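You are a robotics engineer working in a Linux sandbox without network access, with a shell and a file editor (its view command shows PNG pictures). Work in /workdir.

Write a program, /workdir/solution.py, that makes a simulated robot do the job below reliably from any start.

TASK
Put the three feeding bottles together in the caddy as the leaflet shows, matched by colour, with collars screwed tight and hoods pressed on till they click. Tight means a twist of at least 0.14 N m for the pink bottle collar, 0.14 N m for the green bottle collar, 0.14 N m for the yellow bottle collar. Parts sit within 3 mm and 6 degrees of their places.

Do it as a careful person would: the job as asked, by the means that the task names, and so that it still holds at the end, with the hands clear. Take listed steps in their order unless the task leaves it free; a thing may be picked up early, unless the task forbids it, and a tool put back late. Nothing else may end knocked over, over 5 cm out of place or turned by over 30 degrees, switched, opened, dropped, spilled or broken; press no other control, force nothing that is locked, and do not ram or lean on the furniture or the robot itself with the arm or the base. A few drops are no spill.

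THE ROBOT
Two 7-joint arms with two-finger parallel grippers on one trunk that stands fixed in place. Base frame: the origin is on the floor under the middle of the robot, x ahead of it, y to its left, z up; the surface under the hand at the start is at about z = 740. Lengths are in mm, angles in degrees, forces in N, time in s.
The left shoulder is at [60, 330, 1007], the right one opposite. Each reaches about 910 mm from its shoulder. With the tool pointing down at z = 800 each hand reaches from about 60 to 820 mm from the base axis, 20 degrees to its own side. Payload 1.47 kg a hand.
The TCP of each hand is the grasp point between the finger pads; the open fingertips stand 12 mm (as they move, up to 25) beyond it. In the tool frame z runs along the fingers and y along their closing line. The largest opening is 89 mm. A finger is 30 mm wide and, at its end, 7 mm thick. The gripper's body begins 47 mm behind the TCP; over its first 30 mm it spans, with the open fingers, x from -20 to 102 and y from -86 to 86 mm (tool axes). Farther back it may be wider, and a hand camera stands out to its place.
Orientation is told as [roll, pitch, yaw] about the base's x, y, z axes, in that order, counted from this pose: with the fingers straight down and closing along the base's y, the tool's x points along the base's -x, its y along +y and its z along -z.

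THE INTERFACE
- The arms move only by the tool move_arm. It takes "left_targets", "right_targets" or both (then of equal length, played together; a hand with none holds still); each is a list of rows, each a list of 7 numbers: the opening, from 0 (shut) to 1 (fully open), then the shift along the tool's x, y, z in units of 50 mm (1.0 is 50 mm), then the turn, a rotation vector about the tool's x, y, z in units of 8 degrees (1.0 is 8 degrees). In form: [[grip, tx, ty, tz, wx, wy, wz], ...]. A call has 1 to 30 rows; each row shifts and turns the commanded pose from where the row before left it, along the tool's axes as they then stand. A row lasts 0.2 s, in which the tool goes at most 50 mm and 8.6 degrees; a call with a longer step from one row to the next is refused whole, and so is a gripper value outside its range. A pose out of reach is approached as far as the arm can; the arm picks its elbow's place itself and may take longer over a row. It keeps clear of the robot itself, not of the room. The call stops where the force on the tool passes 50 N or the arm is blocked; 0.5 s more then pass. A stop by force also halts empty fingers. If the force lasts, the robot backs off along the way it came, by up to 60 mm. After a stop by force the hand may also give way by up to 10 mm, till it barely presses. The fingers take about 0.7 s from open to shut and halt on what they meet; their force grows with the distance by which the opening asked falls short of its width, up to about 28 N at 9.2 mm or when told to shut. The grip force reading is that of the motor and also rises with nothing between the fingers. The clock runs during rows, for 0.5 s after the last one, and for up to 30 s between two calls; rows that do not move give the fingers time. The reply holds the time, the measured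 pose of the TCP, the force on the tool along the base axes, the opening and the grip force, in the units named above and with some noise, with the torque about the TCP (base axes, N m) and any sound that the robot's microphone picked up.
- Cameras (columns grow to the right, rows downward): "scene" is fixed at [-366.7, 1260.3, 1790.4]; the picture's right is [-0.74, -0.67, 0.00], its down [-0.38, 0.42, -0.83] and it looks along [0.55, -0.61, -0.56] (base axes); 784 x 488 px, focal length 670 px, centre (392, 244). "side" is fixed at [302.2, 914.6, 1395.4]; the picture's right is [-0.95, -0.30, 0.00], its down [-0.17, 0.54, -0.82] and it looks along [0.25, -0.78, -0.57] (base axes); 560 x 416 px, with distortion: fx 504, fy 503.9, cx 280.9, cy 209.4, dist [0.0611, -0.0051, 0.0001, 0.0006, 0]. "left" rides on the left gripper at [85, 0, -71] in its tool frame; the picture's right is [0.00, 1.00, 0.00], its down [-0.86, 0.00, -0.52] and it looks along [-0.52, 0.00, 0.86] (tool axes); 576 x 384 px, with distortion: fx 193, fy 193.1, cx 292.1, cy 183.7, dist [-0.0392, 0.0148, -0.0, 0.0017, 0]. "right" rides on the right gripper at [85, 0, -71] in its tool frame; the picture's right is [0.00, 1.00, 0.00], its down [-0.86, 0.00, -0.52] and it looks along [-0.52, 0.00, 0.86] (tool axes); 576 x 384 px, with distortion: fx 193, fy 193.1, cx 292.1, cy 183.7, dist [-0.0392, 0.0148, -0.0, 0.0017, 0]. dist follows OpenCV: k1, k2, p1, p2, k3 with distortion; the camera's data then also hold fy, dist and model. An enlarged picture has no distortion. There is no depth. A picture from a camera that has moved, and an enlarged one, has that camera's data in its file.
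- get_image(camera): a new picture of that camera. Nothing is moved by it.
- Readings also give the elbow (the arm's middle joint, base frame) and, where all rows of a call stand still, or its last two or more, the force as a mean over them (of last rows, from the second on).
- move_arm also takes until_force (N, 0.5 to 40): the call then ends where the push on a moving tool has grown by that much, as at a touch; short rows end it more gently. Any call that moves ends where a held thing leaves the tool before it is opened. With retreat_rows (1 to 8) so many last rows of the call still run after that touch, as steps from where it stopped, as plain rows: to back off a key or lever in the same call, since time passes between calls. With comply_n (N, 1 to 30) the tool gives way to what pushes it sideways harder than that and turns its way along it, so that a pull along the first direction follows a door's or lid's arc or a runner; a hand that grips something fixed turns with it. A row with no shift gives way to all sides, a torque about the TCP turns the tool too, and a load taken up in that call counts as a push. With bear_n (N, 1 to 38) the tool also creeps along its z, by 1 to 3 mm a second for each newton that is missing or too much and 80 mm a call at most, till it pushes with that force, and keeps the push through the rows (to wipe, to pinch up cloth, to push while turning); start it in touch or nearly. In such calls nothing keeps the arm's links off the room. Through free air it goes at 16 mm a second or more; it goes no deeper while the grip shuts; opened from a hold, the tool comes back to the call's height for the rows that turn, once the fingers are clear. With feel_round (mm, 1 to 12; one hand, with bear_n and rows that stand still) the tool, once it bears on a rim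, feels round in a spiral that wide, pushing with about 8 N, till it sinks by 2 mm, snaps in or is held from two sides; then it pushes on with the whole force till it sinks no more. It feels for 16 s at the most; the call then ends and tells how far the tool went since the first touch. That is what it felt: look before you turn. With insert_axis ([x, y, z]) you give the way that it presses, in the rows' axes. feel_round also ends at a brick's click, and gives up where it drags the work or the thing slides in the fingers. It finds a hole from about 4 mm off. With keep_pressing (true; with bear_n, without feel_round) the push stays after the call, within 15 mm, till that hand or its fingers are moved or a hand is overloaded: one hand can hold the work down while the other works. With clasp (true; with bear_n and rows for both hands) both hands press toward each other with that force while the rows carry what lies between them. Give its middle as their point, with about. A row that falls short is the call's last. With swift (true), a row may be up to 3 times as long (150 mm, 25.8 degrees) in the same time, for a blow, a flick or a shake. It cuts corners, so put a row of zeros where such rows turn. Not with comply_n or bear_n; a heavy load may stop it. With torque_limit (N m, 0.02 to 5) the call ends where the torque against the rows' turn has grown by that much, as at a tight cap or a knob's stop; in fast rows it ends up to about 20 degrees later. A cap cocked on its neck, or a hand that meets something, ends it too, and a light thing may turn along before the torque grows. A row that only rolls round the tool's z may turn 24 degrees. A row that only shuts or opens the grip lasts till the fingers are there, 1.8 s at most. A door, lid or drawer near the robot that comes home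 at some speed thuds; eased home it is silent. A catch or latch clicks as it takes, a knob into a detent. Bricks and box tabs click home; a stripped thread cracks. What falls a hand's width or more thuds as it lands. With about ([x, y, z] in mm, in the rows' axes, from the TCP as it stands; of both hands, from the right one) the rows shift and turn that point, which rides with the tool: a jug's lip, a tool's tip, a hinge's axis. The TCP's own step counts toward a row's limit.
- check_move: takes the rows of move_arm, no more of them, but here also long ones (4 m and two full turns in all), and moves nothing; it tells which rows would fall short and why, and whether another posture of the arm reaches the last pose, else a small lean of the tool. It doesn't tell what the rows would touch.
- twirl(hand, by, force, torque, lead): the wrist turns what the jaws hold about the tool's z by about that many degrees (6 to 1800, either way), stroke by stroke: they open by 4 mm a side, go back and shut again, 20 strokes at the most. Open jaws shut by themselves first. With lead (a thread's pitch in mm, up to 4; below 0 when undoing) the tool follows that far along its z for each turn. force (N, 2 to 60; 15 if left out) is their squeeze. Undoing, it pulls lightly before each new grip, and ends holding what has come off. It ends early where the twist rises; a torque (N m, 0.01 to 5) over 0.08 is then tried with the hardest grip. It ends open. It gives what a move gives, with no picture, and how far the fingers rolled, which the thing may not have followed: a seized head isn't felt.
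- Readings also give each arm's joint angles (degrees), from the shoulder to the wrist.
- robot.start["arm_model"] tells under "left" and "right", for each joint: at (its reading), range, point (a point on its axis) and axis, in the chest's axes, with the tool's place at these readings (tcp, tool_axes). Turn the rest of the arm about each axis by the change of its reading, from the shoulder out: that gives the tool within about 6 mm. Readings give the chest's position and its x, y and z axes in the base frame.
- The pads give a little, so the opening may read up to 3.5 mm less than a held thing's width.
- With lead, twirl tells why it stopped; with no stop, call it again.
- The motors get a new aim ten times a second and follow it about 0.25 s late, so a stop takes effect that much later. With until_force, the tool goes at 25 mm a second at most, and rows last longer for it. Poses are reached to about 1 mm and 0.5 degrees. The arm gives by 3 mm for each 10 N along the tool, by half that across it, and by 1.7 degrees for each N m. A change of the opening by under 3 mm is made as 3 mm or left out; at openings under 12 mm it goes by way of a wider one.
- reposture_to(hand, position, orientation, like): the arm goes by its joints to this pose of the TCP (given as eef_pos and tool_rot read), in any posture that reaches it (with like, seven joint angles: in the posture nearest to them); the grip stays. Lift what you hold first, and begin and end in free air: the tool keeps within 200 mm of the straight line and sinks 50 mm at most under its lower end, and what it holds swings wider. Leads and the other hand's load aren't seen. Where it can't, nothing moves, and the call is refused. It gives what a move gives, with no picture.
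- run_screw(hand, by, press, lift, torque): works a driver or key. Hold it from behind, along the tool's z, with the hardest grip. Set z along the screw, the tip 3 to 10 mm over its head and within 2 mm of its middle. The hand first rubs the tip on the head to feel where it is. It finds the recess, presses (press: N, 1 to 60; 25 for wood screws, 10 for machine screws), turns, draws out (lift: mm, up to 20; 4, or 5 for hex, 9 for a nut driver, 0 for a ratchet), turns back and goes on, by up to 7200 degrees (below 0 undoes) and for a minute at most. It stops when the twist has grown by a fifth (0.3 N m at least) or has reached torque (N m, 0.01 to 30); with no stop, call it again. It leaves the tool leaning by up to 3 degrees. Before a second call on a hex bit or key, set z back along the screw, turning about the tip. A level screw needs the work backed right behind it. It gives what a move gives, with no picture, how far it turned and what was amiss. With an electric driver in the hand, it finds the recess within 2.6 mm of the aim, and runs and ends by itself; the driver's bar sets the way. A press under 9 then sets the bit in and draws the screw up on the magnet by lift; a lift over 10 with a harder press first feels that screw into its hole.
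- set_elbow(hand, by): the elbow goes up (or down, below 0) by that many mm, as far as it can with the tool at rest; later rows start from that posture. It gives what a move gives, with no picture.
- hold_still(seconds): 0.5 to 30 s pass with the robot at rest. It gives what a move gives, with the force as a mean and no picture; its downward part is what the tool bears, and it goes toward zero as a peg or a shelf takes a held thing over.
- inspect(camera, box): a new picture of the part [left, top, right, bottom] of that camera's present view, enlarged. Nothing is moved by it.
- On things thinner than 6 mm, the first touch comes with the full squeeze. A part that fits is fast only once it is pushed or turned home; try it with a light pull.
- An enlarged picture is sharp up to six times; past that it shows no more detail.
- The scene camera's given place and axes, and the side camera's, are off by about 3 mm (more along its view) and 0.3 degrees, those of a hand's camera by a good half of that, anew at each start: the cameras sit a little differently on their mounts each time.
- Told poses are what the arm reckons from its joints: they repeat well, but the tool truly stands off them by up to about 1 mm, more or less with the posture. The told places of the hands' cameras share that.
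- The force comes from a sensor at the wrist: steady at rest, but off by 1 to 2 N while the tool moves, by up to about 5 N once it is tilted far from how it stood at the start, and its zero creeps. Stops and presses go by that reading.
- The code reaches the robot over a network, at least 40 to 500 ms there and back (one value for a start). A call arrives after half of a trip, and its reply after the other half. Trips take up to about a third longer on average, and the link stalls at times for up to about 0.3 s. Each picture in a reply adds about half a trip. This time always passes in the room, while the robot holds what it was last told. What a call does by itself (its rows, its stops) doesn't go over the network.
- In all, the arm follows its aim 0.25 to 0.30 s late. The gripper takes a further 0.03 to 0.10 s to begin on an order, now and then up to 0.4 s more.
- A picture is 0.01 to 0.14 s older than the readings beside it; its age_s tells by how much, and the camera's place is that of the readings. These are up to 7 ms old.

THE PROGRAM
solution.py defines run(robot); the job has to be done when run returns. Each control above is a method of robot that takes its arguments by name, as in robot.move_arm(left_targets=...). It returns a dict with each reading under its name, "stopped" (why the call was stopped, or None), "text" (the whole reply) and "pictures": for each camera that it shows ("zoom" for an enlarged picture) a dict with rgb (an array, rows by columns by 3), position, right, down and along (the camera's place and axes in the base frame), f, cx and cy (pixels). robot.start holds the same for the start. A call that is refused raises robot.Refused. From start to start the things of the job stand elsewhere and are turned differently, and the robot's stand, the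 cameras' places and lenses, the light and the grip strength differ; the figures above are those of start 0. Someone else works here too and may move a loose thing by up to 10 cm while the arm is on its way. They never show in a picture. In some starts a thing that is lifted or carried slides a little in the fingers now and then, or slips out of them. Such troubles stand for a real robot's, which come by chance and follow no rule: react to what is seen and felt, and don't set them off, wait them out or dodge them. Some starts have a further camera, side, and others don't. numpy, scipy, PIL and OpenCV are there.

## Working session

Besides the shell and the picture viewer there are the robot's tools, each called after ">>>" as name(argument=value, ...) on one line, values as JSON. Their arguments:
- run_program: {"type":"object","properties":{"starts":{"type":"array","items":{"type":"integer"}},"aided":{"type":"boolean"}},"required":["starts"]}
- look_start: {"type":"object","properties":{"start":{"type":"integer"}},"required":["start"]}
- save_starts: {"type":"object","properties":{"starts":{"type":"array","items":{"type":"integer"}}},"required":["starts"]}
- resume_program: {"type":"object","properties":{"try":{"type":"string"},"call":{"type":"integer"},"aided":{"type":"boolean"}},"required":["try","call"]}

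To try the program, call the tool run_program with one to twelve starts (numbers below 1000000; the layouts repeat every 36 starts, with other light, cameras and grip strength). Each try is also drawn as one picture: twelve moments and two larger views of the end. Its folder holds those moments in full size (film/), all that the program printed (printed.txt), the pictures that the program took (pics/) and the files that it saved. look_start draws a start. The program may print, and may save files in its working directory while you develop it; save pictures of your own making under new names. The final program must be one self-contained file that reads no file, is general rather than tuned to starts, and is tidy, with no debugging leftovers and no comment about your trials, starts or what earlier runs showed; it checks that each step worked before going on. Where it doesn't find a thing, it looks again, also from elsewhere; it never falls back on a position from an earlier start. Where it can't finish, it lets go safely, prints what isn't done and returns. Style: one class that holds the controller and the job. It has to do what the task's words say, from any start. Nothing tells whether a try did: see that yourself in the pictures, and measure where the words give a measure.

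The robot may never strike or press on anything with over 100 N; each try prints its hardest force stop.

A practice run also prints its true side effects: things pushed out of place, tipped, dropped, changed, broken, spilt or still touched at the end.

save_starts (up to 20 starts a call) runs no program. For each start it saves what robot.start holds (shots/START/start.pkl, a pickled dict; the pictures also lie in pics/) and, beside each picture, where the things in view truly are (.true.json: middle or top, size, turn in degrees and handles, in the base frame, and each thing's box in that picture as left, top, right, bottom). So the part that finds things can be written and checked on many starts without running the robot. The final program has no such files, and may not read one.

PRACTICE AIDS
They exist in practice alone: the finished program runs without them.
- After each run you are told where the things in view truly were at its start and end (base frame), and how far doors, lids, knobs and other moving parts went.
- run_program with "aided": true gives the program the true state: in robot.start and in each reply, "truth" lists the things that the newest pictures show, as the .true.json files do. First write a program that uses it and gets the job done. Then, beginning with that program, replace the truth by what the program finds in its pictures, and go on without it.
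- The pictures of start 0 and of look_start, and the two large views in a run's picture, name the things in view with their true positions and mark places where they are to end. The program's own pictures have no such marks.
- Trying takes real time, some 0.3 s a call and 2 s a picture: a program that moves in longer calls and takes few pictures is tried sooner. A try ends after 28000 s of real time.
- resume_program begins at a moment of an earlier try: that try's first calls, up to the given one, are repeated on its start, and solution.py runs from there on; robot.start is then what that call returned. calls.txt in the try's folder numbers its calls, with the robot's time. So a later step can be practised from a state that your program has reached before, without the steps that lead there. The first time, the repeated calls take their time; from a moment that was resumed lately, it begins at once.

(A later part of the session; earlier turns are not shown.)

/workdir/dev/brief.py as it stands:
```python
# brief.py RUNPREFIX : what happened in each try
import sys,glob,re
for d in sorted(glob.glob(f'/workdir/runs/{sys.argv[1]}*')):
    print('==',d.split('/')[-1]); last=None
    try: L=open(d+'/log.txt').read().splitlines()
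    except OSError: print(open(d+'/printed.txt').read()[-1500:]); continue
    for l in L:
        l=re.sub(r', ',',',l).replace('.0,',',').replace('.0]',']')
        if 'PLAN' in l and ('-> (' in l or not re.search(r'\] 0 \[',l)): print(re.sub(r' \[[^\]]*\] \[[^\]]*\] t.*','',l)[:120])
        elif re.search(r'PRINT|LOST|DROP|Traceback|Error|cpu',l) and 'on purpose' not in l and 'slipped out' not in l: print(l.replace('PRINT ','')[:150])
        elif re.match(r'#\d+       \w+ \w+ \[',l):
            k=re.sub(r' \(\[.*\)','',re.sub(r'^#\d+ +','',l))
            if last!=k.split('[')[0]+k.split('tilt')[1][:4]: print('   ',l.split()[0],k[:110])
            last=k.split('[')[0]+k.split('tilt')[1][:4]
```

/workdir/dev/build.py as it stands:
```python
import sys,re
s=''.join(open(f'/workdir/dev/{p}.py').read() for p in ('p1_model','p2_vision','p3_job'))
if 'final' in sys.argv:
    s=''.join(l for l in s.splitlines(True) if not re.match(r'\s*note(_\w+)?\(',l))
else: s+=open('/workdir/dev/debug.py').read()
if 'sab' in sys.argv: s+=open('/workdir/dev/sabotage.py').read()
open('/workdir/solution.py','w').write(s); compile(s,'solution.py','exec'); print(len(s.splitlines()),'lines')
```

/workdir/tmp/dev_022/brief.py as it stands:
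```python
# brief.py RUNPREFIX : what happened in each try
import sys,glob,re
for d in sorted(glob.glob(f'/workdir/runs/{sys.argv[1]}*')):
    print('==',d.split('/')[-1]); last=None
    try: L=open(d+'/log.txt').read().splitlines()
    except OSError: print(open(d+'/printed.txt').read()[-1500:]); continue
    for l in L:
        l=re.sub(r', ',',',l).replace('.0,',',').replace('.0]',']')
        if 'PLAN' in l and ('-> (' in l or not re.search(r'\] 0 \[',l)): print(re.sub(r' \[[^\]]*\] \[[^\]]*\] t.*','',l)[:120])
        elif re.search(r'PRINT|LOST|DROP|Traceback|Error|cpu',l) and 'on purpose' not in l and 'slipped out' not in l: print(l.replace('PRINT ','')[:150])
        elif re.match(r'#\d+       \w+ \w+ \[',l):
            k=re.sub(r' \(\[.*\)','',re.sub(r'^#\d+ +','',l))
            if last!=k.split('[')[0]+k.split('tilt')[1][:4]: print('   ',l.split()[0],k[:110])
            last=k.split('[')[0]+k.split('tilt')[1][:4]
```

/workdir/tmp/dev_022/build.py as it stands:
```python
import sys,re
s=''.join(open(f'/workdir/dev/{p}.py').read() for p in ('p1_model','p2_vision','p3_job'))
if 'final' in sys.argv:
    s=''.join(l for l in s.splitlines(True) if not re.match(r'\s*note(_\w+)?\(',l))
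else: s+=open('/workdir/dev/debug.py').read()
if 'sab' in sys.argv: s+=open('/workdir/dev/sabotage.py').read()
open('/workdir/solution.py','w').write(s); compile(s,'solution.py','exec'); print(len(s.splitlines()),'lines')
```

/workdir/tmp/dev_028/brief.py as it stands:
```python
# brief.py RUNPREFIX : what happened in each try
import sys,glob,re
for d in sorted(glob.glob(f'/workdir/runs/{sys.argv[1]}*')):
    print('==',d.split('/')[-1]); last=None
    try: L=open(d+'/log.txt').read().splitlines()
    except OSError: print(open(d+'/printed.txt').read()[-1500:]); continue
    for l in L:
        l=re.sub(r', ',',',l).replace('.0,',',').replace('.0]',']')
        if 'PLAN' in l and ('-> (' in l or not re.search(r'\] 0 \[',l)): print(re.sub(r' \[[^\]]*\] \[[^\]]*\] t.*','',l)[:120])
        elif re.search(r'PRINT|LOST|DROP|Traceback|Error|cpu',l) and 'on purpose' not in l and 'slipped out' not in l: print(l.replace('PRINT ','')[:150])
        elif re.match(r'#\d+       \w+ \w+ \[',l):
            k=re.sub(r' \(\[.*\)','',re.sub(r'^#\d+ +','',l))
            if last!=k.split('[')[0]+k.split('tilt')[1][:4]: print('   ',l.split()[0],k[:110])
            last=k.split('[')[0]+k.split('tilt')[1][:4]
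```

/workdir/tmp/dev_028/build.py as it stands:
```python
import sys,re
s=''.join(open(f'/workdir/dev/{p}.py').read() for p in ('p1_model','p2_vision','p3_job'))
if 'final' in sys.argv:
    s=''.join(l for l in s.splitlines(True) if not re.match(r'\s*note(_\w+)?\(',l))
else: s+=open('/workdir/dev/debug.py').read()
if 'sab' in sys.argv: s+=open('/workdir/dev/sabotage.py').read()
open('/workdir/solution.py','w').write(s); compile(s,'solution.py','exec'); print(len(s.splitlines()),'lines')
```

>>> run_program(starts=[185,186,188,189,190,192,193,195], aided=true)

```text
start 185: the program ran to its end; ended at 1571 s after 956 calls; force stops 0; side effects: none; picture: runs/028_start185/film.png
truly, at the start (base frame, mm): bottle caddy middle [614.0, 142.0, 755.0], turned -92.0 degrees; pink feeding bottle middle [733.0, 463.0, 800.0], turned -83.0 degrees; vent tube middle [518.0, 253.0, 773.0], turned 52.0 degrees; teat middle [583.0, -53.0, 761.0], turned -123.0 degrees; green feeding bottle middle [727.0, 246.0, 800.0], turned 147.0 degrees; vent tube middle [700.0, 35.0, 780.0], turned -18.0 degrees; teat middle [547.0, -161.0, 761.0], turned 54.0 degrees; yellow feeding bottle middle [790.0, 369.0, 800.0], turned -93.0 degrees; vent tube middle [768.0, 118.0, 773.0], turned 116.0 degrees; teat middle [778.0, -215.0, 761.0], turned 2.0 degrees; pink bottle collar middle [489.0, -16.0, 750.0], turned 165.0 degrees; pink bottle hood middle [475.0, 474.0, 765.0], turned -93.0 degrees; green bottle collar middle [427.0, -276.0, 750.0], turned 127.0 degrees; green bottle hood middle [581.0, 379.0, 765.0], turned 51.0 degrees; yellow bottle collar middle [460.0, 101.0, 750.0], turned 41.0 degrees; yellow bottle hood middle [453.0, 350.0, 765.0], turned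 -147.0 degrees
truly, at the end (base frame, mm): bottle caddy middle [617.0, 141.0, 755.0], turned -92.0 degrees; pink feeding bottle middle [621.0, 236.0, 806.0], turned -135.0 degrees; vent tube middle [622.0, 236.0, 850.0], turned 10.0 degrees; teat middle [622.0, 236.0, 890.0], turned -70.0 degrees; green feeding bottle middle [616.0, 142.0, 806.0], turned 125.0 degrees; vent tube middle [611.0, 47.0, 850.0], turned 6.0 degrees; teat middle [612.0, 47.0, 890.0], turned 55.0 degrees; yellow feeding bottle middle [612.0, 47.0, 806.0], turned -149.0 degrees; vent tube middle [617.0, 142.0, 850.0], turned 103.0 degrees; teat middle [616.0, 142.0, 890.0], turned 83.0 degrees; pink bottle collar middle [621.0, 236.0, 871.0], turned -170.0 degrees; pink bottle hood middle [475.0, 474.0, 765.0], turned -93.0 degrees; green bottle collar middle [616.0, 142.0, 865.0], turned 156.0 degrees; green bottle hood middle [581.0, 379.0, 765.0], turned 51.0 degrees; yellow bottle collar middle [612.0, 47.0, 865.0], turned 31.0 degrees; yellow bottle hood middle [453.0, 350.0, 765.0], turned -147.0 degrees
Setback: dropped on purpose
Setback: dropped on purpose
Setback: dropped on purpose
Setback: a bottle is not where it was
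Setback: the collar has met something on its way down
Setback: a bottle is not where it was
Setback: a bottle is not where it was
Setback: a bottle is not where it was
Setback: a bottle is not where it was
Setback: a bottle is not where it was
Setback: a bottle is not where it was
Setback: a bottle is not where it was
Setback: a bottle is not where it was
Setback: a bottle is not where it was
Setback: a bottle is not where it was
Not done: the collar of the pink bottle, the hood of the pink bottle, the hood of the green bottle, the hood of the yellow bottle

start 186: the program ran to its end; ended at 1778 s after 847 calls; force stops 0; side effects: none; picture: runs/028_start186/film.png
truly, at the start (base frame, mm): bottle caddy middle [529.0, 120.0, 755.0], turned -90.0 degrees; pink feeding bottle middle [779.0, 424.0, 800.0], turned -15.0 degrees; vent tube middle [625.0, 103.0, 773.0], turned 110.0 degrees; teat middle [761.0, -152.0, 761.0], turned 148.0 degrees; green feeding bottle middle [709.0, 127.0, 800.0], turned -120.0 degrees; vent tube middle [405.0, 112.0, 773.0], turned -20.0 degrees; teat middle [633.0, 40.0, 761.0], turned -13.0 degrees; yellow feeding bottle middle [641.0, 285.0, 800.0], turned 67.0 degrees; vent tube middle [529.0, -86.0, 773.0], turned -14.0 degrees; teat middle [525.0, -290.0, 761.0], turned -16.0 degrees; pink bottle collar middle [519.0, -212.0, 750.0], turned -79.0 degrees; pink bottle hood middle [543.0, 403.0, 765.0], turned 151.0 degrees; green bottle collar middle [410.0, -263.0, 750.0], turned 131.0 degrees; green bottle hood middle [434.0, 194.0, 765.0], turned 11.0 degrees; yellow bottle collar middle [423.0, -77.0, 750.0], turned -51.0 degrees; yellow bottle hood middle [441.0, 308.0, 765.0], turned -151.0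 degrees
truly, at the end (base frame, mm): bottle caddy middle [532.0, 119.0, 755.0], turned -90.0 degrees; pink feeding bottle middle [532.0, 215.0, 806.0], turned -48.0 degrees; vent tube middle [532.0, 25.0, 850.0], turned -89.0 degrees; teat middle [531.0, 25.0, 890.0], turned 154.0 degrees; green feeding bottle middle [532.0, 119.0, 806.0], turned -86.0 degrees; vent tube middle [533.0, 120.0, 850.0], turned 3.0 degrees; teat middle [532.0, 215.0, 890.0], turned -7.0 degrees; yellow feeding bottle middle [531.0, 25.0, 806.0], turned 60.0 degrees; vent tube middle [532.0, 214.0, 850.0], turned -2.0 degrees; teat middle [533.0, 120.0, 890.0], turned 2.0 degrees; pink bottle collar middle [532.0, 215.0, 865.0], turned -48.0 degrees; pink bottle hood middle [532.0, 215.0, 893.0], turned 127.0 degrees; green bottle collar middle [532.0, 119.0, 865.0], turned 154.0 degrees; green bottle hood middle [532.0, 119.0, 893.0], turned -105.0 degrees; yellow bottle collar middle [531.0, 25.0, 865.0], turned -50.0 degrees; yellow bottle hood middle [531.0, 25.0, 893.0], turned 179.0 degrees
Setback: dropped on purpose
Setback: a part has slipped out of the fingers
Setback: a part has slipped out of the fingers
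Setback: a part has slipped out of the fingers
Setback: a part has slipped out of the fingers
All three bottles are put together.

start 188: the program ran to its end; ended at 1409 s after 745 calls; force stops 2, the hardest at 50 N; side effects: none; picture: runs/028_start188/film.png
truly, at the start (base frame, mm): bottle caddy middle [588.0, -13.0, 755.0], turned 13.0 degrees; pink feeding bottle middle [720.0, 328.0, 800.0], turned 169.0 degrees; vent tube middle [809.0, -39.0, 773.0], turned -117.0 degrees; teat middle [668.0, -198.0, 761.0], turned -92.0 degrees; green feeding bottle middle [700.0, 109.0, 800.0], turned 150.0 degrees; vent tube middle [478.0, -457.0, 773.0], turned -29.0 degrees; teat middle [466.0, -126.0, 761.0], turned 92.0 degrees; yellow feeding bottle middle [785.0, 150.0, 800.0], turned -101.0 degrees; vent tube middle [846.0, -221.0, 773.0], turned 125.0 degrees; teat middle [775.0, -381.0, 761.0], turned 88.0 degrees; pink bottle collar middle [620.0, -325.0, 750.0], turned -136.0 degrees; pink bottle hood middle [572.0, 345.0, 765.0], turned 47.0 degrees; green bottle collar middle [506.0, -341.0, 750.0], turned -38.0 degrees; green bottle hood middle [539.0, 169.0, 765.0], turned 156.0 degrees; yellow bottle collar middle [561.0, -164.0, 750.0], turned 175.0 degrees; yellow bottle hood middle [480.0, 279.0, 765.0], turned 146.0 degrees
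truly, at the end (base frame, mm): bottle caddy middle [588.0, -13.0, 755.0], turned 13.0 degrees; pink feeding bottle middle [497.0, -35.0, 806.0], turned 129.0 degrees; vent tube middle [589.0, -13.0, 850.0], turned -107.0 degrees; teat middle [497.0, -36.0, 890.0], turned -80.0 degrees; green feeding bottle middle [588.0, -13.0, 806.0], turned 135.0 degrees; vent tube middle [497.0, -36.0, 850.0], turned 21.0 degrees; teat middle [550.0, -88.0, 751.0], turned -76.0 degrees; yellow feeding bottle middle [682.0, 9.0, 806.0], turned -98.0 degrees; vent tube middle [682.0, 10.0, 850.0], turned -153.0 degrees; teat middle [590.0, -14.0, 890.0], turned 78.0 degrees; pink bottle collar middle [620.0, -325.0, 750.0], turned -136.0 degrees; pink bottle hood middle [572.0, 345.0, 765.0], turned 47.0 degrees; green bottle collar middle [506.0, -341.0, 750.0], turned -38.0 degrees; green bottle hood middle [539.0, 169.0, 765.0], turned 156.0 degrees; yellow bottle collar middle [561.0, -164.0, 750.0], turned 175.0 degrees; yellow bottle hood middle [480.0, 279.0, 765.0], turned 146.0 degrees
Setback: dropped on purpose
Setback: dropped on purpose
Setback: the right arm has been stopped (stopped in row 1 (right hand): the force on the tool passed its limit at 50 N (the readings are from after the stop); the commanded pose is now the measured one)
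Setback: the right arm has been stopped (stopped in row 1 (right hand): the force on the tool passed its limit at 50 N (the readings are from after the stop); the commanded pose is now the measured one)
Not done: the teat of the yellow bottle, the collar of the pink bottle, the collar of the green bottle, the collar of the yellow bottle, the hood of the pink bottle, the hood of the green bottle, the hood of the yellow bottle

start 189: the program ran to its end; ended at 958 s after 600 calls; force stops 0; side effects: none; picture: runs/028_start189/film.png
truly, at the start (base frame, mm): bottle caddy middle [542.0, 72.0, 755.0], turned -87.0 degrees; pink feeding bottle middle [669.0, 516.0, 800.0], turned -177.0 degrees; vent tube middle [421.0, -85.0, 773.0], turned 24.0 degrees; teat middle [679.0, 7.0, 761.0], turned 137.0 degrees; green feeding bottle middle [651.0, 186.0, 800.0], turned -128.0 degrees; vent tube middle [658.0, -97.0, 773.0], turned 77.0 degrees; teat middle [745.0, 19.0, 761.0], turned -19.0 degrees; yellow feeding bottle middle [687.0, 301.0, 800.0], turned 121.0 degrees; vent tube middle [750.0, -262.0, 773.0], turned 115.0 degrees; teat middle [476.0, -278.0, 761.0], turned -17.0 degrees; pink bottle collar middle [580.0, -295.0, 750.0], turned 81.0 degrees; pink bottle hood middle [684.0, 411.0, 765.0], turned 68.0 degrees; green bottle collar middle [474.0, -387.0, 750.0], turned 124.0 degrees; green bottle hood middle [540.0, 259.0, 765.0], turned -166.0 degrees; yellow bottle collar middle [509.0, -155.0, 750.0], turned -76.0 degrees; yellow bottle hood middle [497.0, 356.0, 765.0], turned -151.0 degrees
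truly, at the end (base frame, mm): bottle caddy middle [545.0, 72.0, 755.0], turned -87.0 degrees; pink feeding bottle middle [540.0, 167.0, 806.0], turned 120.0 degrees; vent tube middle [552.0, -24.0, 850.0], turned 11.0 degrees; teat middle [540.0, 167.0, 890.0], turned 123.0 degrees; green feeding bottle middle [545.0, 71.0, 806.0], turned -158.0 degrees; vent tube middle [545.0, 70.0, 850.0], turned 97.0 degrees; teat middle [552.0, -24.0, 890.0], turned -40.0 degrees; yellow feeding bottle middle [551.0, -24.0, 806.0], turned 71.0 degrees; vent tube middle [539.0, 168.0, 850.0], turned -127.0 degrees; teat middle [546.0, 70.0, 890.0], turned -1.0 degrees; pink bottle collar middle [540.0, 167.0, 865.0], turned 112.0 degrees; pink bottle hood middle [540.0, 167.0, 893.0], turned 42.0 degrees; green bottle collar middle [545.0, 71.0, 865.0], turned 156.0 degrees; green bottle hood middle [545.0, 71.0, 893.0], turned 84.0 degrees; yellow bottle collar middle [551.0, -24.0, 865.0], turned -82.0 degrees; yellow bottle hood middle [551.0, -24.0, 893.0], turned 169.0 degrees
Setback: a part has slipped out of the fingers
Setback: dropped on purpose
All three bottles are put together.

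start 190: the program ran to its end; ended at 1571 s after 877 calls; force stops 0; side effects: none; picture: runs/028_start190/film.png
truly, at the start (base frame, mm): bottle caddy middle [538.0, -37.0, 755.0], turned -80.0 degrees; pink feeding bottle middle [713.0, 229.0, 800.0], turned -98.0 degrees; vent tube middle [372.0, -4.0, 773.0], turned -167.0 degrees; teat middle [725.0, -116.0, 761.0], turned 158.0 degrees; green feeding bottle middle [682.0, -15.0, 800.0], turned 149.0 degrees; vent tube middle [658.0, -443.0, 773.0], turned -152.0 degrees; teat middle [539.0, -416.0, 761.0], turned -8.0 degrees; yellow feeding bottle middle [590.0, 159.0, 800.0], turned -96.0 degrees; vent tube middle [712.0, -282.0, 773.0], turned -86.0 degrees; teat middle [405.0, -215.0, 761.0], turned 171.0 degrees; pink bottle collar middle [419.0, -387.0, 750.0], turned -21.0 degrees; pink bottle hood middle [616.0, 268.0, 765.0], turned -85.0 degrees; green bottle collar middle [433.0, -477.0, 750.0], turned 179.0 degrees; green bottle hood middle [515.0, 174.0, 765.0], turned -91.0 degrees; yellow bottle collar middle [509.0, -282.0, 750.0], turned -66.0 degrees; yellow bottle hood middle [437.0, 229.0, 765.0], turned 160.0 degrees
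truly, at the end (base frame, mm): bottle caddy middle [541.0, -35.0, 755.0], turned -80.0 degrees; pink feeding bottle middle [524.0, 58.0, 806.0], turned -132.0 degrees; vent tube middle [558.0, -129.0, 850.0], turned 155.0 degrees; teat middle [524.0, 58.0, 890.0], turned 157.0 degrees; green feeding bottle middle [541.0, -36.0, 806.0], turned 154.0 degrees; vent tube middle [541.0, -36.0, 850.0], turned -116.0 degrees; teat middle [541.0, -36.0, 890.0], turned 36.0 degrees; yellow feeding bottle middle [557.0, -129.0, 806.0], turned -138.0 degrees; vent tube middle [523.0, 57.0, 850.0], turned -77.0 degrees; teat middle [558.0, -129.0, 890.0], turned -38.0 degrees; pink bottle collar middle [524.0, 58.0, 865.0], turned 2.0 degrees; pink bottle hood middle [524.0, 58.0, 893.0], turned -109.0 degrees; green bottle collar middle [541.0, -36.0, 865.0], turned -78.0 degrees; green bottle hood middle [541.0, -36.0, 893.0], turned -98.0 degrees; yellow bottle collar middle [557.0, -129.0, 865.0], turned -122.0 degrees; yellow bottle hood middle [557.0, -129.0, 893.0], turned 126.0 degrees
Setback: dropped on purpose
Setback: dropped on purpose
Setback: a collar is not where it was
Setback: dropped on purpose
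Setback: dropped on purpose
Setback: the fingers have met something beside a hood
All three bottles are put together.

start 192: the program ran to its end; ended at 1099 s after 604 calls; force stops 0; side effects: none; picture: runs/028_start192/film.png
truly, at the start (base frame, mm): bottle caddy middle [480.0, 150.0, 755.0], turned -90.0 degrees; pink feeding bottle middle [577.0, 442.0, 800.0], turned -95.0 degrees; vent tube middle [580.0, 111.0, 773.0], turned -43.0 degrees; teat middle [659.0, -228.0, 761.0], turned -148.0 degrees; green feeding bottle middle [598.0, 248.0, 800.0], turned -171.0 degrees; vent tube middle [354.0, -34.0, 773.0], turned 94.0 degrees; teat middle [757.0, -60.0, 761.0], turned 88.0 degrees; yellow feeding bottle middle [679.0, 332.0, 800.0], turned -21.0 degrees; vent tube middle [500.0, -214.0, 773.0], turned -20.0 degrees; teat middle [671.0, -60.0, 761.0], turned -48.0 degrees; pink bottle collar middle [328.0, -126.0, 750.0], turned -148.0 degrees; pink bottle hood middle [470.0, 461.0, 765.0], turned -175.0 degrees; green bottle collar middle [420.0, -248.0, 750.0], turned -44.0 degrees; green bottle hood middle [425.0, 338.0, 765.0], turned -17.0 degrees; yellow bottle collar middle [508.0, -54.0, 750.0], turned -77.0 degrees; yellow bottle hood middle [332.0, 423.0, 765.0], turned 171.0 degrees
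truly, at the end (base frame, mm): bottle caddy middle [483.0, 151.0, 755.0], turned -90.0 degrees; pink feeding bottle middle [483.0, 246.0, 806.0], turned -161.0 degrees; vent tube middle [482.0, 246.0, 850.0], turned 19.0 degrees; teat middle [484.0, 56.0, 890.0], turned -127.0 degrees; green feeding bottle middle [483.0, 151.0, 806.0], turned 161.0 degrees; vent tube middle [483.0, 151.0, 850.0], turned 107.0 degrees; teat middle [483.0, 246.0, 890.0], turned 112.0 degrees; yellow feeding bottle middle [484.0, 56.0, 806.0], turned -67.0 degrees; vent tube middle [484.0, 56.0, 850.0], turned -13.0 degrees; teat middle [483.0, 151.0, 890.0], turned -26.0 degrees; pink bottle collar middle [483.0, 246.0, 865.0], turned -108.0 degrees; pink bottle hood middle [483.0, 246.0, 893.0], turned 155.0 degrees; green bottle collar middle [483.0, 151.0, 865.0], turned -21.0 degrees; green bottle hood middle [483.0, 151.0, 893.0], turned -119.0 degrees; yellow bottle collar middle [484.0, 56.0, 865.0], turned -98.0 degrees; yellow bottle hood middle [484.0, 56.0, 893.0], turned 121.0 degrees
Setback: dropped on purpose
All three bottles are put together.

start 193: the program ran to its end; ended at 1400 s after 670 calls; force stops 0; side effects: none; picture: runs/028_start193/film.png
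truly, at the start (base frame, mm): bottle caddy middle [490.0, 78.0, 755.0], turned -2.0 degrees; pink feeding bottle middle [600.0, 398.0, 800.0], turned 176.0 degrees; vent tube middle [619.0, -160.0, 773.0], turned -18.0 degrees; teat middle [623.0, -23.0, 761.0], turned -9.0 degrees; green feeding bottle middle [520.0, 208.0, 800.0], turned -121.0 degrees; vent tube middle [351.0, -278.0, 773.0], turned -165.0 degrees; teat middle [386.0, -122.0, 761.0], turned 130.0 degrees; yellow feeding bottle middle [510.0, 319.0, 800.0], turned 34.0 degrees; vent tube middle [435.0, -312.0, 773.0], turned 150.0 degrees; teat middle [498.0, -126.0, 761.0], turned 164.0 degrees; pink bottle collar middle [292.0, -179.0, 750.0], turned -114.0 degrees; pink bottle hood middle [372.0, 405.0, 765.0], turned -15.0 degrees; green bottle collar middle [398.0, -396.0, 750.0], turned 53.0 degrees; green bottle hood middle [430.0, 198.0, 765.0], turned 144.0 degrees; yellow bottle collar middle [447.0, -48.0, 750.0], turned -175.0 degrees; yellow bottle hood middle [344.0, 291.0, 765.0], turned 12.0 degrees
truly, at the end (base frame, mm): bottle caddy middle [490.0, 78.0, 755.0], turned -2.0 degrees; pink feeding bottle middle [395.0, 81.0, 806.0], turned 116.0 degrees; vent tube middle [489.0, 77.0, 850.0], turned 8.0 degrees; teat middle [488.0, 77.0, 890.0], turned 21.0 degrees; green feeding bottle middle [490.0, 77.0, 806.0], turned -135.0 degrees; vent tube middle [394.0, 81.0, 850.0], turned -140.0 degrees; teat middle [584.0, 75.0, 890.0], turned 173.0 degrees; yellow feeding bottle middle [584.0, 75.0, 806.0], turned 8.0 degrees; vent tube middle [584.0, 74.0, 850.0], turned -41.0 degrees; teat middle [393.0, 81.0, 890.0], turned -19.0 degrees; pink bottle collar middle [393.0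, 80.0, 875.0], turned -81.0 degrees; pink bottle hood middle [372.0, 405.0, 765.0], turned -15.0 degrees; green bottle collar middle [398.0, -396.0, 750.0], turned 53.0 degrees; green bottle hood middle [430.0, 198.0, 765.0], turned 144.0 degrees; yellow bottle collar middle [467.0, -52.0, 750.0], turned -174.0 degrees; yellow bottle hood middle [344.0, 291.0, 765.0], turned 12.0 degrees
Setback: dropped on purpose
Setback: dropped on purpose
Setback: a teat is not where it was
Setback: dropped on purpose
Setback: the collar of the pink bottle does not sit right
Setback: the teat of the pink bottle is no longer in its place
Setback: no teat is in sight and within reach
Setback: no teat is in sight and within reach
Setback: no teat is in sight and within reach
Setback: no teat is in sight and within reach
Setback: no teat is in sight and within reach
Setback: no teat is in sight and within reach
Setback: no teat is in sight and within reach
Setback: no teat is in sight and within reach
Not done: the teat of the pink bottle, the collar of the pink bottle, the collar of the green bottle, the collar of the yellow bottle, the hood of the pink bottle, the hood of the green bottle, the hood of the yellow bottle

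start 195: the program ran to its end; ended at 1226 s after 638 calls; force stops 0; side effects: none; picture: runs/028_start195/film.png
truly, at the start (base frame, mm): bottle caddy middle [536.0, 119.0, 755.0], turned 94.0 degrees; pink feeding bottle middle [743.0, 484.0, 800.0], turned 11.0 degrees; vent tube middle [412.0, -129.0, 773.0], turned -3.0 degrees; teat middle [686.0, 36.0, 761.0], turned 117.0 degrees; green feeding bottle middle [764.0, 244.0, 800.0], turned -111.0 degrees; vent tube middle [590.0, -323.0, 773.0], turned 103.0 degrees; teat middle [706.0, 154.0, 761.0], turned -11.0 degrees; yellow feeding bottle middle [668.0, 283.0, 800.0], turned 18.0 degrees; vent tube middle [600.0, -84.0, 773.0], turned -129.0 degrees; teat middle [436.0, -53.0, 761.0], turned 41.0 degrees; pink bottle collar middle [615.0, -223.0, 750.0], turned 16.0 degrees; pink bottle hood middle [678.0, 409.0, 765.0], turned 175.0 degrees; green bottle collar middle [497.0, -177.0, 750.0], turned 63.0 degrees; green bottle hood middle [578.0, 319.0, 765.0], turned 104.0 degrees; yellow bottle collar middle [524.0, -79.0, 750.0], turned -79.0 degrees; yellow bottle hood middle [440.0, 314.0, 765.0], turned -176.0 degrees
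truly, at the end (base frame, mm): bottle caddy middle [541.0, 121.0, 755.0], turned 94.0 degrees; pink feeding bottle middle [548.0, 25.0, 806.0], turned -54.0 degrees; vent tube middle [534.0, 215.0, 850.0], turned 19.0 degrees; teat middle [548.0, 24.0, 890.0], turned 121.0 degrees; green feeding bottle middle [540.0, 120.0, 806.0], turned -156.0 degrees; vent tube middle [548.0, 25.0, 850.0], turned -143.0 degrees; teat middle [534.0, 215.0, 890.0], turned -18.0 degrees; yellow feeding bottle middle [534.0, 215.0, 806.0], turned -15.0 degrees; vent tube middle [539.0, 120.0, 850.0], turned -126.0 degrees; teat middle [539.0, 120.0, 890.0], turned 49.0 degrees; pink bottle collar middle [548.0, 25.0, 865.0], turned 23.0 degrees; pink bottle hood middle [548.0, 25.0, 893.0], turned 132.0 degrees; green bottle collar middle [540.0, 120.0, 865.0], turned 71.0 degrees; green bottle hood middle [540.0, 120.0, 893.0], turned 51.0 degrees; yellow bottle collar middle [534.0, 215.0, 865.0], turned -46.0 degrees; yellow bottle hood middle [534.0, 215.0, 893.0], turned 173.0 degrees
Setback: dropped on purpose
Setback: dropped on purpose
All three bottles are put together.
```

```bash
cd /workdir && python dev/build.py; for s in 185 188 193; do python dev/brief.py 028_start$s | grep -v "is in sight" | cut -c1-150 | head -34; done
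```

```text
1613 lines
== 028_start185
    #23 tube blue [703,34,740] tilt 0 to 0 ERR [2.8,-1,-6.8] 2
#134 DROP tube [605.7,47.5,910.6] 2 t 212.70
    #157 tube blue [606,57,822] tilt 9 to -65 ERR [3.2,-0.5,1] 15
#158 PLAN tube blue -> yellow left 8 3.91 [606,57.3,822.2] 9
#228 DROP teat [630,109.9,937.2] 3 t 353.90
    #253 teat yellow [732,88,758] tilt 109 to -156 ERR [1.6,-0.9,0.7] 108
#254 PLAN teat yellow -> ([712,371,758],109) left -100 196.49 [731.8,87.9,758.5] 109
#291 PLAN teat yellow -> ([521,-170,753],42) left 90 79.49 [712.4,371.1,758.5] 109
#357 DROP collar [619.5,235.1,940.3] 3 t 607.60
    #381 collar pink [619,238,862] tilt 4 to -27 ERR [0.5,0.6,1.4] 0
#450 PLAN collar pink -> pink left 8 3.65 [618.8,237.9,862.4] 4
#461 Setback: a bottle is not where it was
    #488 collar pink [619,237,862] tilt 3 to -11 ERR [0.4,0.3,1.3] 0
#489 PLAN collar pink -> pink left 15 6.78 [618.8,237.4,862.3] 3
#501 Setback: the collar has met something on its way down
    #528 collar pink [620,235,861] tilt 7 to 95 ERR [1.7,0.6,-0.5] 0
#598 PLAN collar pink -> pink left 8 10.51 [619.9,235.4,860.5] 7
#609 Setback: a bottle is not where it was
    #635 collar pink [620,236,863] tilt 1 to 29 ERR [0.8,0.4,1.5] 0
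#636 PLAN collar pink -> pink left 0 7.15 [619.5,236.3,862.5] 1
#646 Setback: a bottle is not where it was
#673 PLAN collar pink -> pink left 22 11.72 [620.6,236.4,862.3] 1
#684 Setback: a bottle is not where it was
    #711 collar pink [622,237,862] tilt 2 to 7 ERR [1.3,0.8,1.4] 0
#712 PLAN collar pink -> pink left 15 12.56 [621.8,236.7,862.4] 2
#722 Setback: a bottle is not where it was
    #748 collar pink [621,236,862] tilt 1 to -4 ERR [0.5,0.3,1.4] 0
#749 PLAN collar pink -> pink left 26 12.67 [621.2,236.3,862.4] 1
#759 Setback: a bottle is not where it was
#786 PLAN collar pink -> pink left 30 14.81 [620.7,235.7,862.7] 1
#797 Setback: a bottle is not where it was
    #824 collar pink [621,235,862] tilt 3 to 26 ERR [1.3,0.7,1.3] 0
#825 PLAN collar pink -> pink left 22 17.15 [620.7,235.4,862.3] 3
== 028_start188
#123 DROP tube [701.7,-22,911.5] 3 t 216.20
    #146 tube blue [875,-225,744] tilt 73 to 107 ERR [2.3,-1.5,0.5] 73
#169 PLAN tube blue -> ([851,-291,744],73) rightROUGH 30 292.19 [874.9,-224.8,743.8] 73
#202 PLAN tube blue -> ([848,-232,744],73) rightROUGH 26 392.38 [872.1,-297.3,743.8] 73
#233 PLAN tube blue -> ([857,-172,744],73) rightROUGH 26 484.80 [869.2,-240.9,743.8] 73
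#267 PLAN tube blue -> ([890,-305,744],73) rightROUGH 34 519.73 [889.6,-235,743.8] 73
#300 PLAN tube blue -> ([907,-382,744],73) rightROUGH 42 829.98 [907.1,-311.6,743.8] 73
#333 PLAN tube blue -> yellow right -46 141.11 [915.8,-387.7,743.8] 73
#385 DROP teat [569.7,-29.1,939.8] 3 t 724.10
    #408 teat yellow [563,-103,758] tilt 109 to 155 ERR [-0.1,-0.1,0.7] 108
#434 PLAN teat yellow -> ([632,-116,758],109) rightROUGH -15 206.26 [562.9,-103.4,758.5] 109
#466 PLAN teat yellow -> ([632,-115,758],109) rightROUGH -22 282.68 [563,-103,758.5] 109
#499 PLAN teat yellow -> ([633,-116,758],109) rightROUGH -15 356.03 [563.8,-103.6,758.5] 109
#533 PLAN teat yellow -> ([631,-115,758],109) rightROUGH -26 414.41 [562.1,-103.2,758.5] 109
#566 PLAN teat yellow -> ([637,-115,758],109) rightROUGH -22 479.66 [568.4,-102.4,758.5] 109
#574 Setback: the right arm has been stopped (stopped in row 1 (right hand): the force on the tool passed its limit at 50 N (the readings are from aft
#598 PLAN teat yellow -> ([637,-102,758],109) rightROUGH -8 582.90 [566.7,-101.9,758.5] 109
#606 Setback: the right arm has been stopped (stopped in row 1 (right hand): the force on the tool passed its limit at 50 N (the readings are from aft
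#633 PLAN teat yellow -> ([637,-100,758],109) rightROUGH -8 632.21 [567,-100.2,758.5] 109
#666 PLAN teat yellow -> ([638,-96,758],109) rightROUGH -26 676.01 [567.6,-96.4,758.5] 109
#699 PLAN teat yellow -> ([640,-105,758],109) rightROUGH -30 707.13 [571.3,-93,758.5] 109
#732 PLAN teat yellow -> ([639,-103,758],109) rightROUGH 38 757.44 [570.5,-90.7,758.5] 109
#745 Not done: the teat of the yellow bottle,the collar of the pink bottle,the collar of the green bottle,the collar of the yellow bottle,the hood of 
#745 cpu 320.79
== 028_start193
    #23 bottle pink [599,394,745] tilt 0 to -147 ERR [-1.7,-4.7,5.8] 0
#54 DROP bottle [583.8,72.9,895.3] 0 t 113.60
    #80 bottle yellow [585,74,749] tilt 0 to 151 ERR [-0.9,0.1,3.4] 0
#149 DROP tube [399.4,40.4,912.2] 0 t 277.20
    #172 tube blue [431,-100,744] tilt 73 to 98 ERR [-0.3,-0.5,0.5] 73
#192 PLAN tube blue -> yellow left -64 89.78 [431.4,-99.9,743.8] 73
#243 Setback: a teat is not where it was
#295 DROP teat [428.2,13.6,937.7] 3 t 542.20
    #318 teat yellow [421,-31,758] tilt 109 to 76 ERR [1.5,0.4,0.7] 108
#319 PLAN teat yellow -> ([360,-66,758],109) leftROUGH -8 156.43 [420.8,-30.9,758.5] 109
#353 PLAN teat yellow -> ([531,319,758],109) left -110 168.89 [415.4,-32.2,758.5] 109
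#388 PLAN teat yellow -> ([403,-228,753],42) left 90 97.68 [532.5,315.3,758.5] 109
#474 Setback: the collar of the pink bottle does not sit right
    #497 collar pink [394,80,868] tilt 9 to -153 ERR [-0.1,-0.4,2.6] 14
#497 Setback: the teat of the pink bottle is no longer in its place
    #519 collar pink [394,81,869] tilt 13 to -153 ERR [-1.2,-0.4,3.5] 14
    #540 collar pink [394,80,868] tilt 11 to -148 ERR [-0.6,-0.9,3.2] 14
    #561 collar pink [394,81,868] tilt 12 to -143 ERR [-0.8,-0.3,3.2] 14
    #604 collar pink [395,80,868] tilt 13 to -162 ERR [-0.6,-0.7,3] 14
    #625 collar pink [395,81,869] tilt 16 to -163 ERR [-0.9,0.2,4] 14
    #646 collar pink [394,81,869] tilt 11 to -133 ERR [-0.4,-0.5,3.7] 14
    #668 collar pink [394,81,869] tilt 12 to -143 ERR [-0.6,-0.5,3.7] 14
#670 Not done: the teat of the pink bottle,the collar of the pink bottle,the collar of the green bottle,the collar of the yellow bottle,the hood of th
#670 cpu 596.89
```

```bash
cd /workdir && wc -l dev/p1_model.py dev/p2_vision.py dev/p3_job.py && cat dev/p1_model.py
```

```text
  126 dev/p1_model.py
  355 dev/p2_vision.py
 1002 dev/p3_job.py
 1483 total
"""Puts three feeding bottles together in their caddy, in the leaflet's order.

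Lengths are in mm, angles in degrees, forces in N. Every part is a solid of revolution; it is
found by fitting its outline to the colours in the hand cameras' pictures.
"""
import collections
import contextlib
import functools
import itertools
from types import SimpleNamespace as Record

import cv2
import numpy as np
from scipy.optimize import minimize
from scipy.spatial import ConvexHull
from scipy.spatial.distance import cdist
from scipy.spatial.transform import Rotation

UP = np.array([0.0, 0.0, 1.0])
TABLE = 740.0
COLOURS = ("pink", "green", "yellow")
STEPS = ("bottle", "tube", "teat", "collar", "hood")
PART_COLOURS = {"tube": "blue", "teat": "yellow"}  # the other parts have their bottle's colour

# Slices from the foot up: (height, radius, height, radius, whether it has the part's colour).
# A "ring" is the coloured mark round a hole of the caddy.
PROFILES = {
    "ring": [(0, 36, 0, 36, 1), (0.2, 31, 0.2, 31, 0)],
    "bottle": [(0, 27, 26.6, 27, 0), (26.6, 27, 58.2, 27, 1), (58.2, 27, 85.5, 27, 0), (85.5, 27, 89.6, 27, 1),
               (89.6, 27, 104, 18.5, 0), (104, 18.5, 121, 18.5, 0)],
    "tube": [(0, 4, 45, 4, 1), (45, 14.5, 50, 14.5, 1), (50, 19, 52.5, 19, 1), (52.5, 9, 66, 9, 1)],
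    "teat": [(0, 18.8, 2.2, 18.8, 1), (2.2, 15, 14.5, 12.8, 1), (14.5, 12.8, 20.5, 9, 1), (20.5, 9, 29, 5.2, 1),
             (29, 5.2, 36.5, 6, 1), (36.5, 6, 41, 3.5, 1)],
    "collar": [(0, 25.5, 12.6, 25.5, 1), (12.6, 21.8, 20, 21.8, 1), (12.2, 11.8, 12.2, 11.8, 0)],
    "hood": [(0, 25.3, 31, 25.5, 1), (31, 25.5, 43.5, 20.7, 1), (43.5, 20.7, 50, 14, 1)],
}
# How far from upright a part's axis can come to rest on the table.
RESTS = {"bottle": (0, 90), "tube": (0, 73, 128, 180), "teat": (0, 109),
         "collar": (0, 90, 180), "hood": (0, 90, 119, 180)}
CADDY_TOP, HOLE_PITCH = TABLE + 30, 95.0
RACK_TOP = TABLE + 52
CELL = 2
PLAN = np.stack(np.meshgrid(np.arange(200.0, 1200, CELL), np.arange(-700.0, 700, CELL), [0.0], indexing="ij"), -1)[:, :, 0]

# Colour classes: hue from, hue to, and the saturations between which a pixel begins to count.
HUES = {"pink": (318, 368, 0.15, 0.29), "green": (90, 142, 0.13, 0.25), "yellow": (27, 58, 0.24, 0.38),
        "blue": (198, 240, 0.22, 0.40), "mint": (138, 178, 0.07, 0.15)}


def unit(v):
    return v / max(np.linalg.norm(v), 1e-9)


def direction(tilt, heading):
    t, h = np.radians([tilt, heading])
    return np.array([np.sin(t) * np.cos(h), np.sin(t) * np.sin(h), np.cos(t)])


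def bearing(v):
    return np.degrees(np.arctan2(v[1], v[0]))


def tilt_of(axis):
    return np.degrees(np.arccos(np.clip(axis[2], -1, 1)))


def frame_of(axis):
    """The shortest turn that takes the vertical to this axis."""
    return Rotation.from_rotvec(direction(90, bearing(axis) + 90) * tilt_of(axis), degrees=True).as_matrix()


def pieces_of(profile):
    """A profile's slices as convex sets of points."""
    circle = np.array([direction(90, a) for a in range(0, 360, 12)])
    points = [np.vstack([circle * r0 + UP * z0, circle * r1 + UP * z1]) for z0, r0, z1, r1, _ in profile]
    return np.array(points), [s[4] for s in profile]


def new_thing(kind, colour, xy, tilt=0.0, heading=0.0):
    """A thing at rest; slot is the colour of the hole it has been put in."""
    t = np.radians(tilt)
    lowest = min(z * np.cos(t) - r * np.sin(t) for s in PROFILES[kind] for z, r in (s[:2], s[2:4]))
    z = CADDY_TOP if kind == "ring" else TABLE - lowest
    points, coloured = PIECES[kind]
    return Record(kind=kind, colour=colour, foot=np.array([xy[0], xy[1], z]), turn=frame_of(direction(tilt, heading)),
                  points=points, coloured=coloured, slot=None, reviewed=False)


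def altered(thing, **changes):
    return Record(**{**vars(thing), **changes})


def middle(thing):
    return thing.foot + thing.turn @ thing.points.mean((0, 1))


def points_of(thing):
    return thing.points.reshape(-1, 3) @ thing.turn.T + thing.foot


def outline_middle(thing, heading):
    """The place on the table in the middle of a thing's outline, as measured along a heading and across it."""
    ways = np.array([direction(90, heading), direction(90, heading + 90)])
    spans = points_of(thing) @ ways.T
    return (spans.min(0) + spans.max(0)) / 2 @ ways + UP * TABLE


def upright(thing):
    return thing.turn[2, 2] > 0.99


def apart(a, b):
    return np.linalg.norm((middle(a) - middle(b))[:2])


def block(xy, heading, corners):
    """A convex obstacle from its corners in its own axes."""
    corners = Rotation.from_euler("z", heading, degrees=True).apply(corners) + [xy[0], xy[1], 0]
    return Record(corners=corners, planes=np.unique(ConvexHull(corners).equations.round(6), axis=0))


def box_corners(length, width, top):
    return list(itertools.product((-length / 2, length / 2), (-width / 2, width / 2), (TABLE - 30, top)))


PIECES = {kind: pieces_of(profile) for kind, profile in PROFILES.items()}
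```

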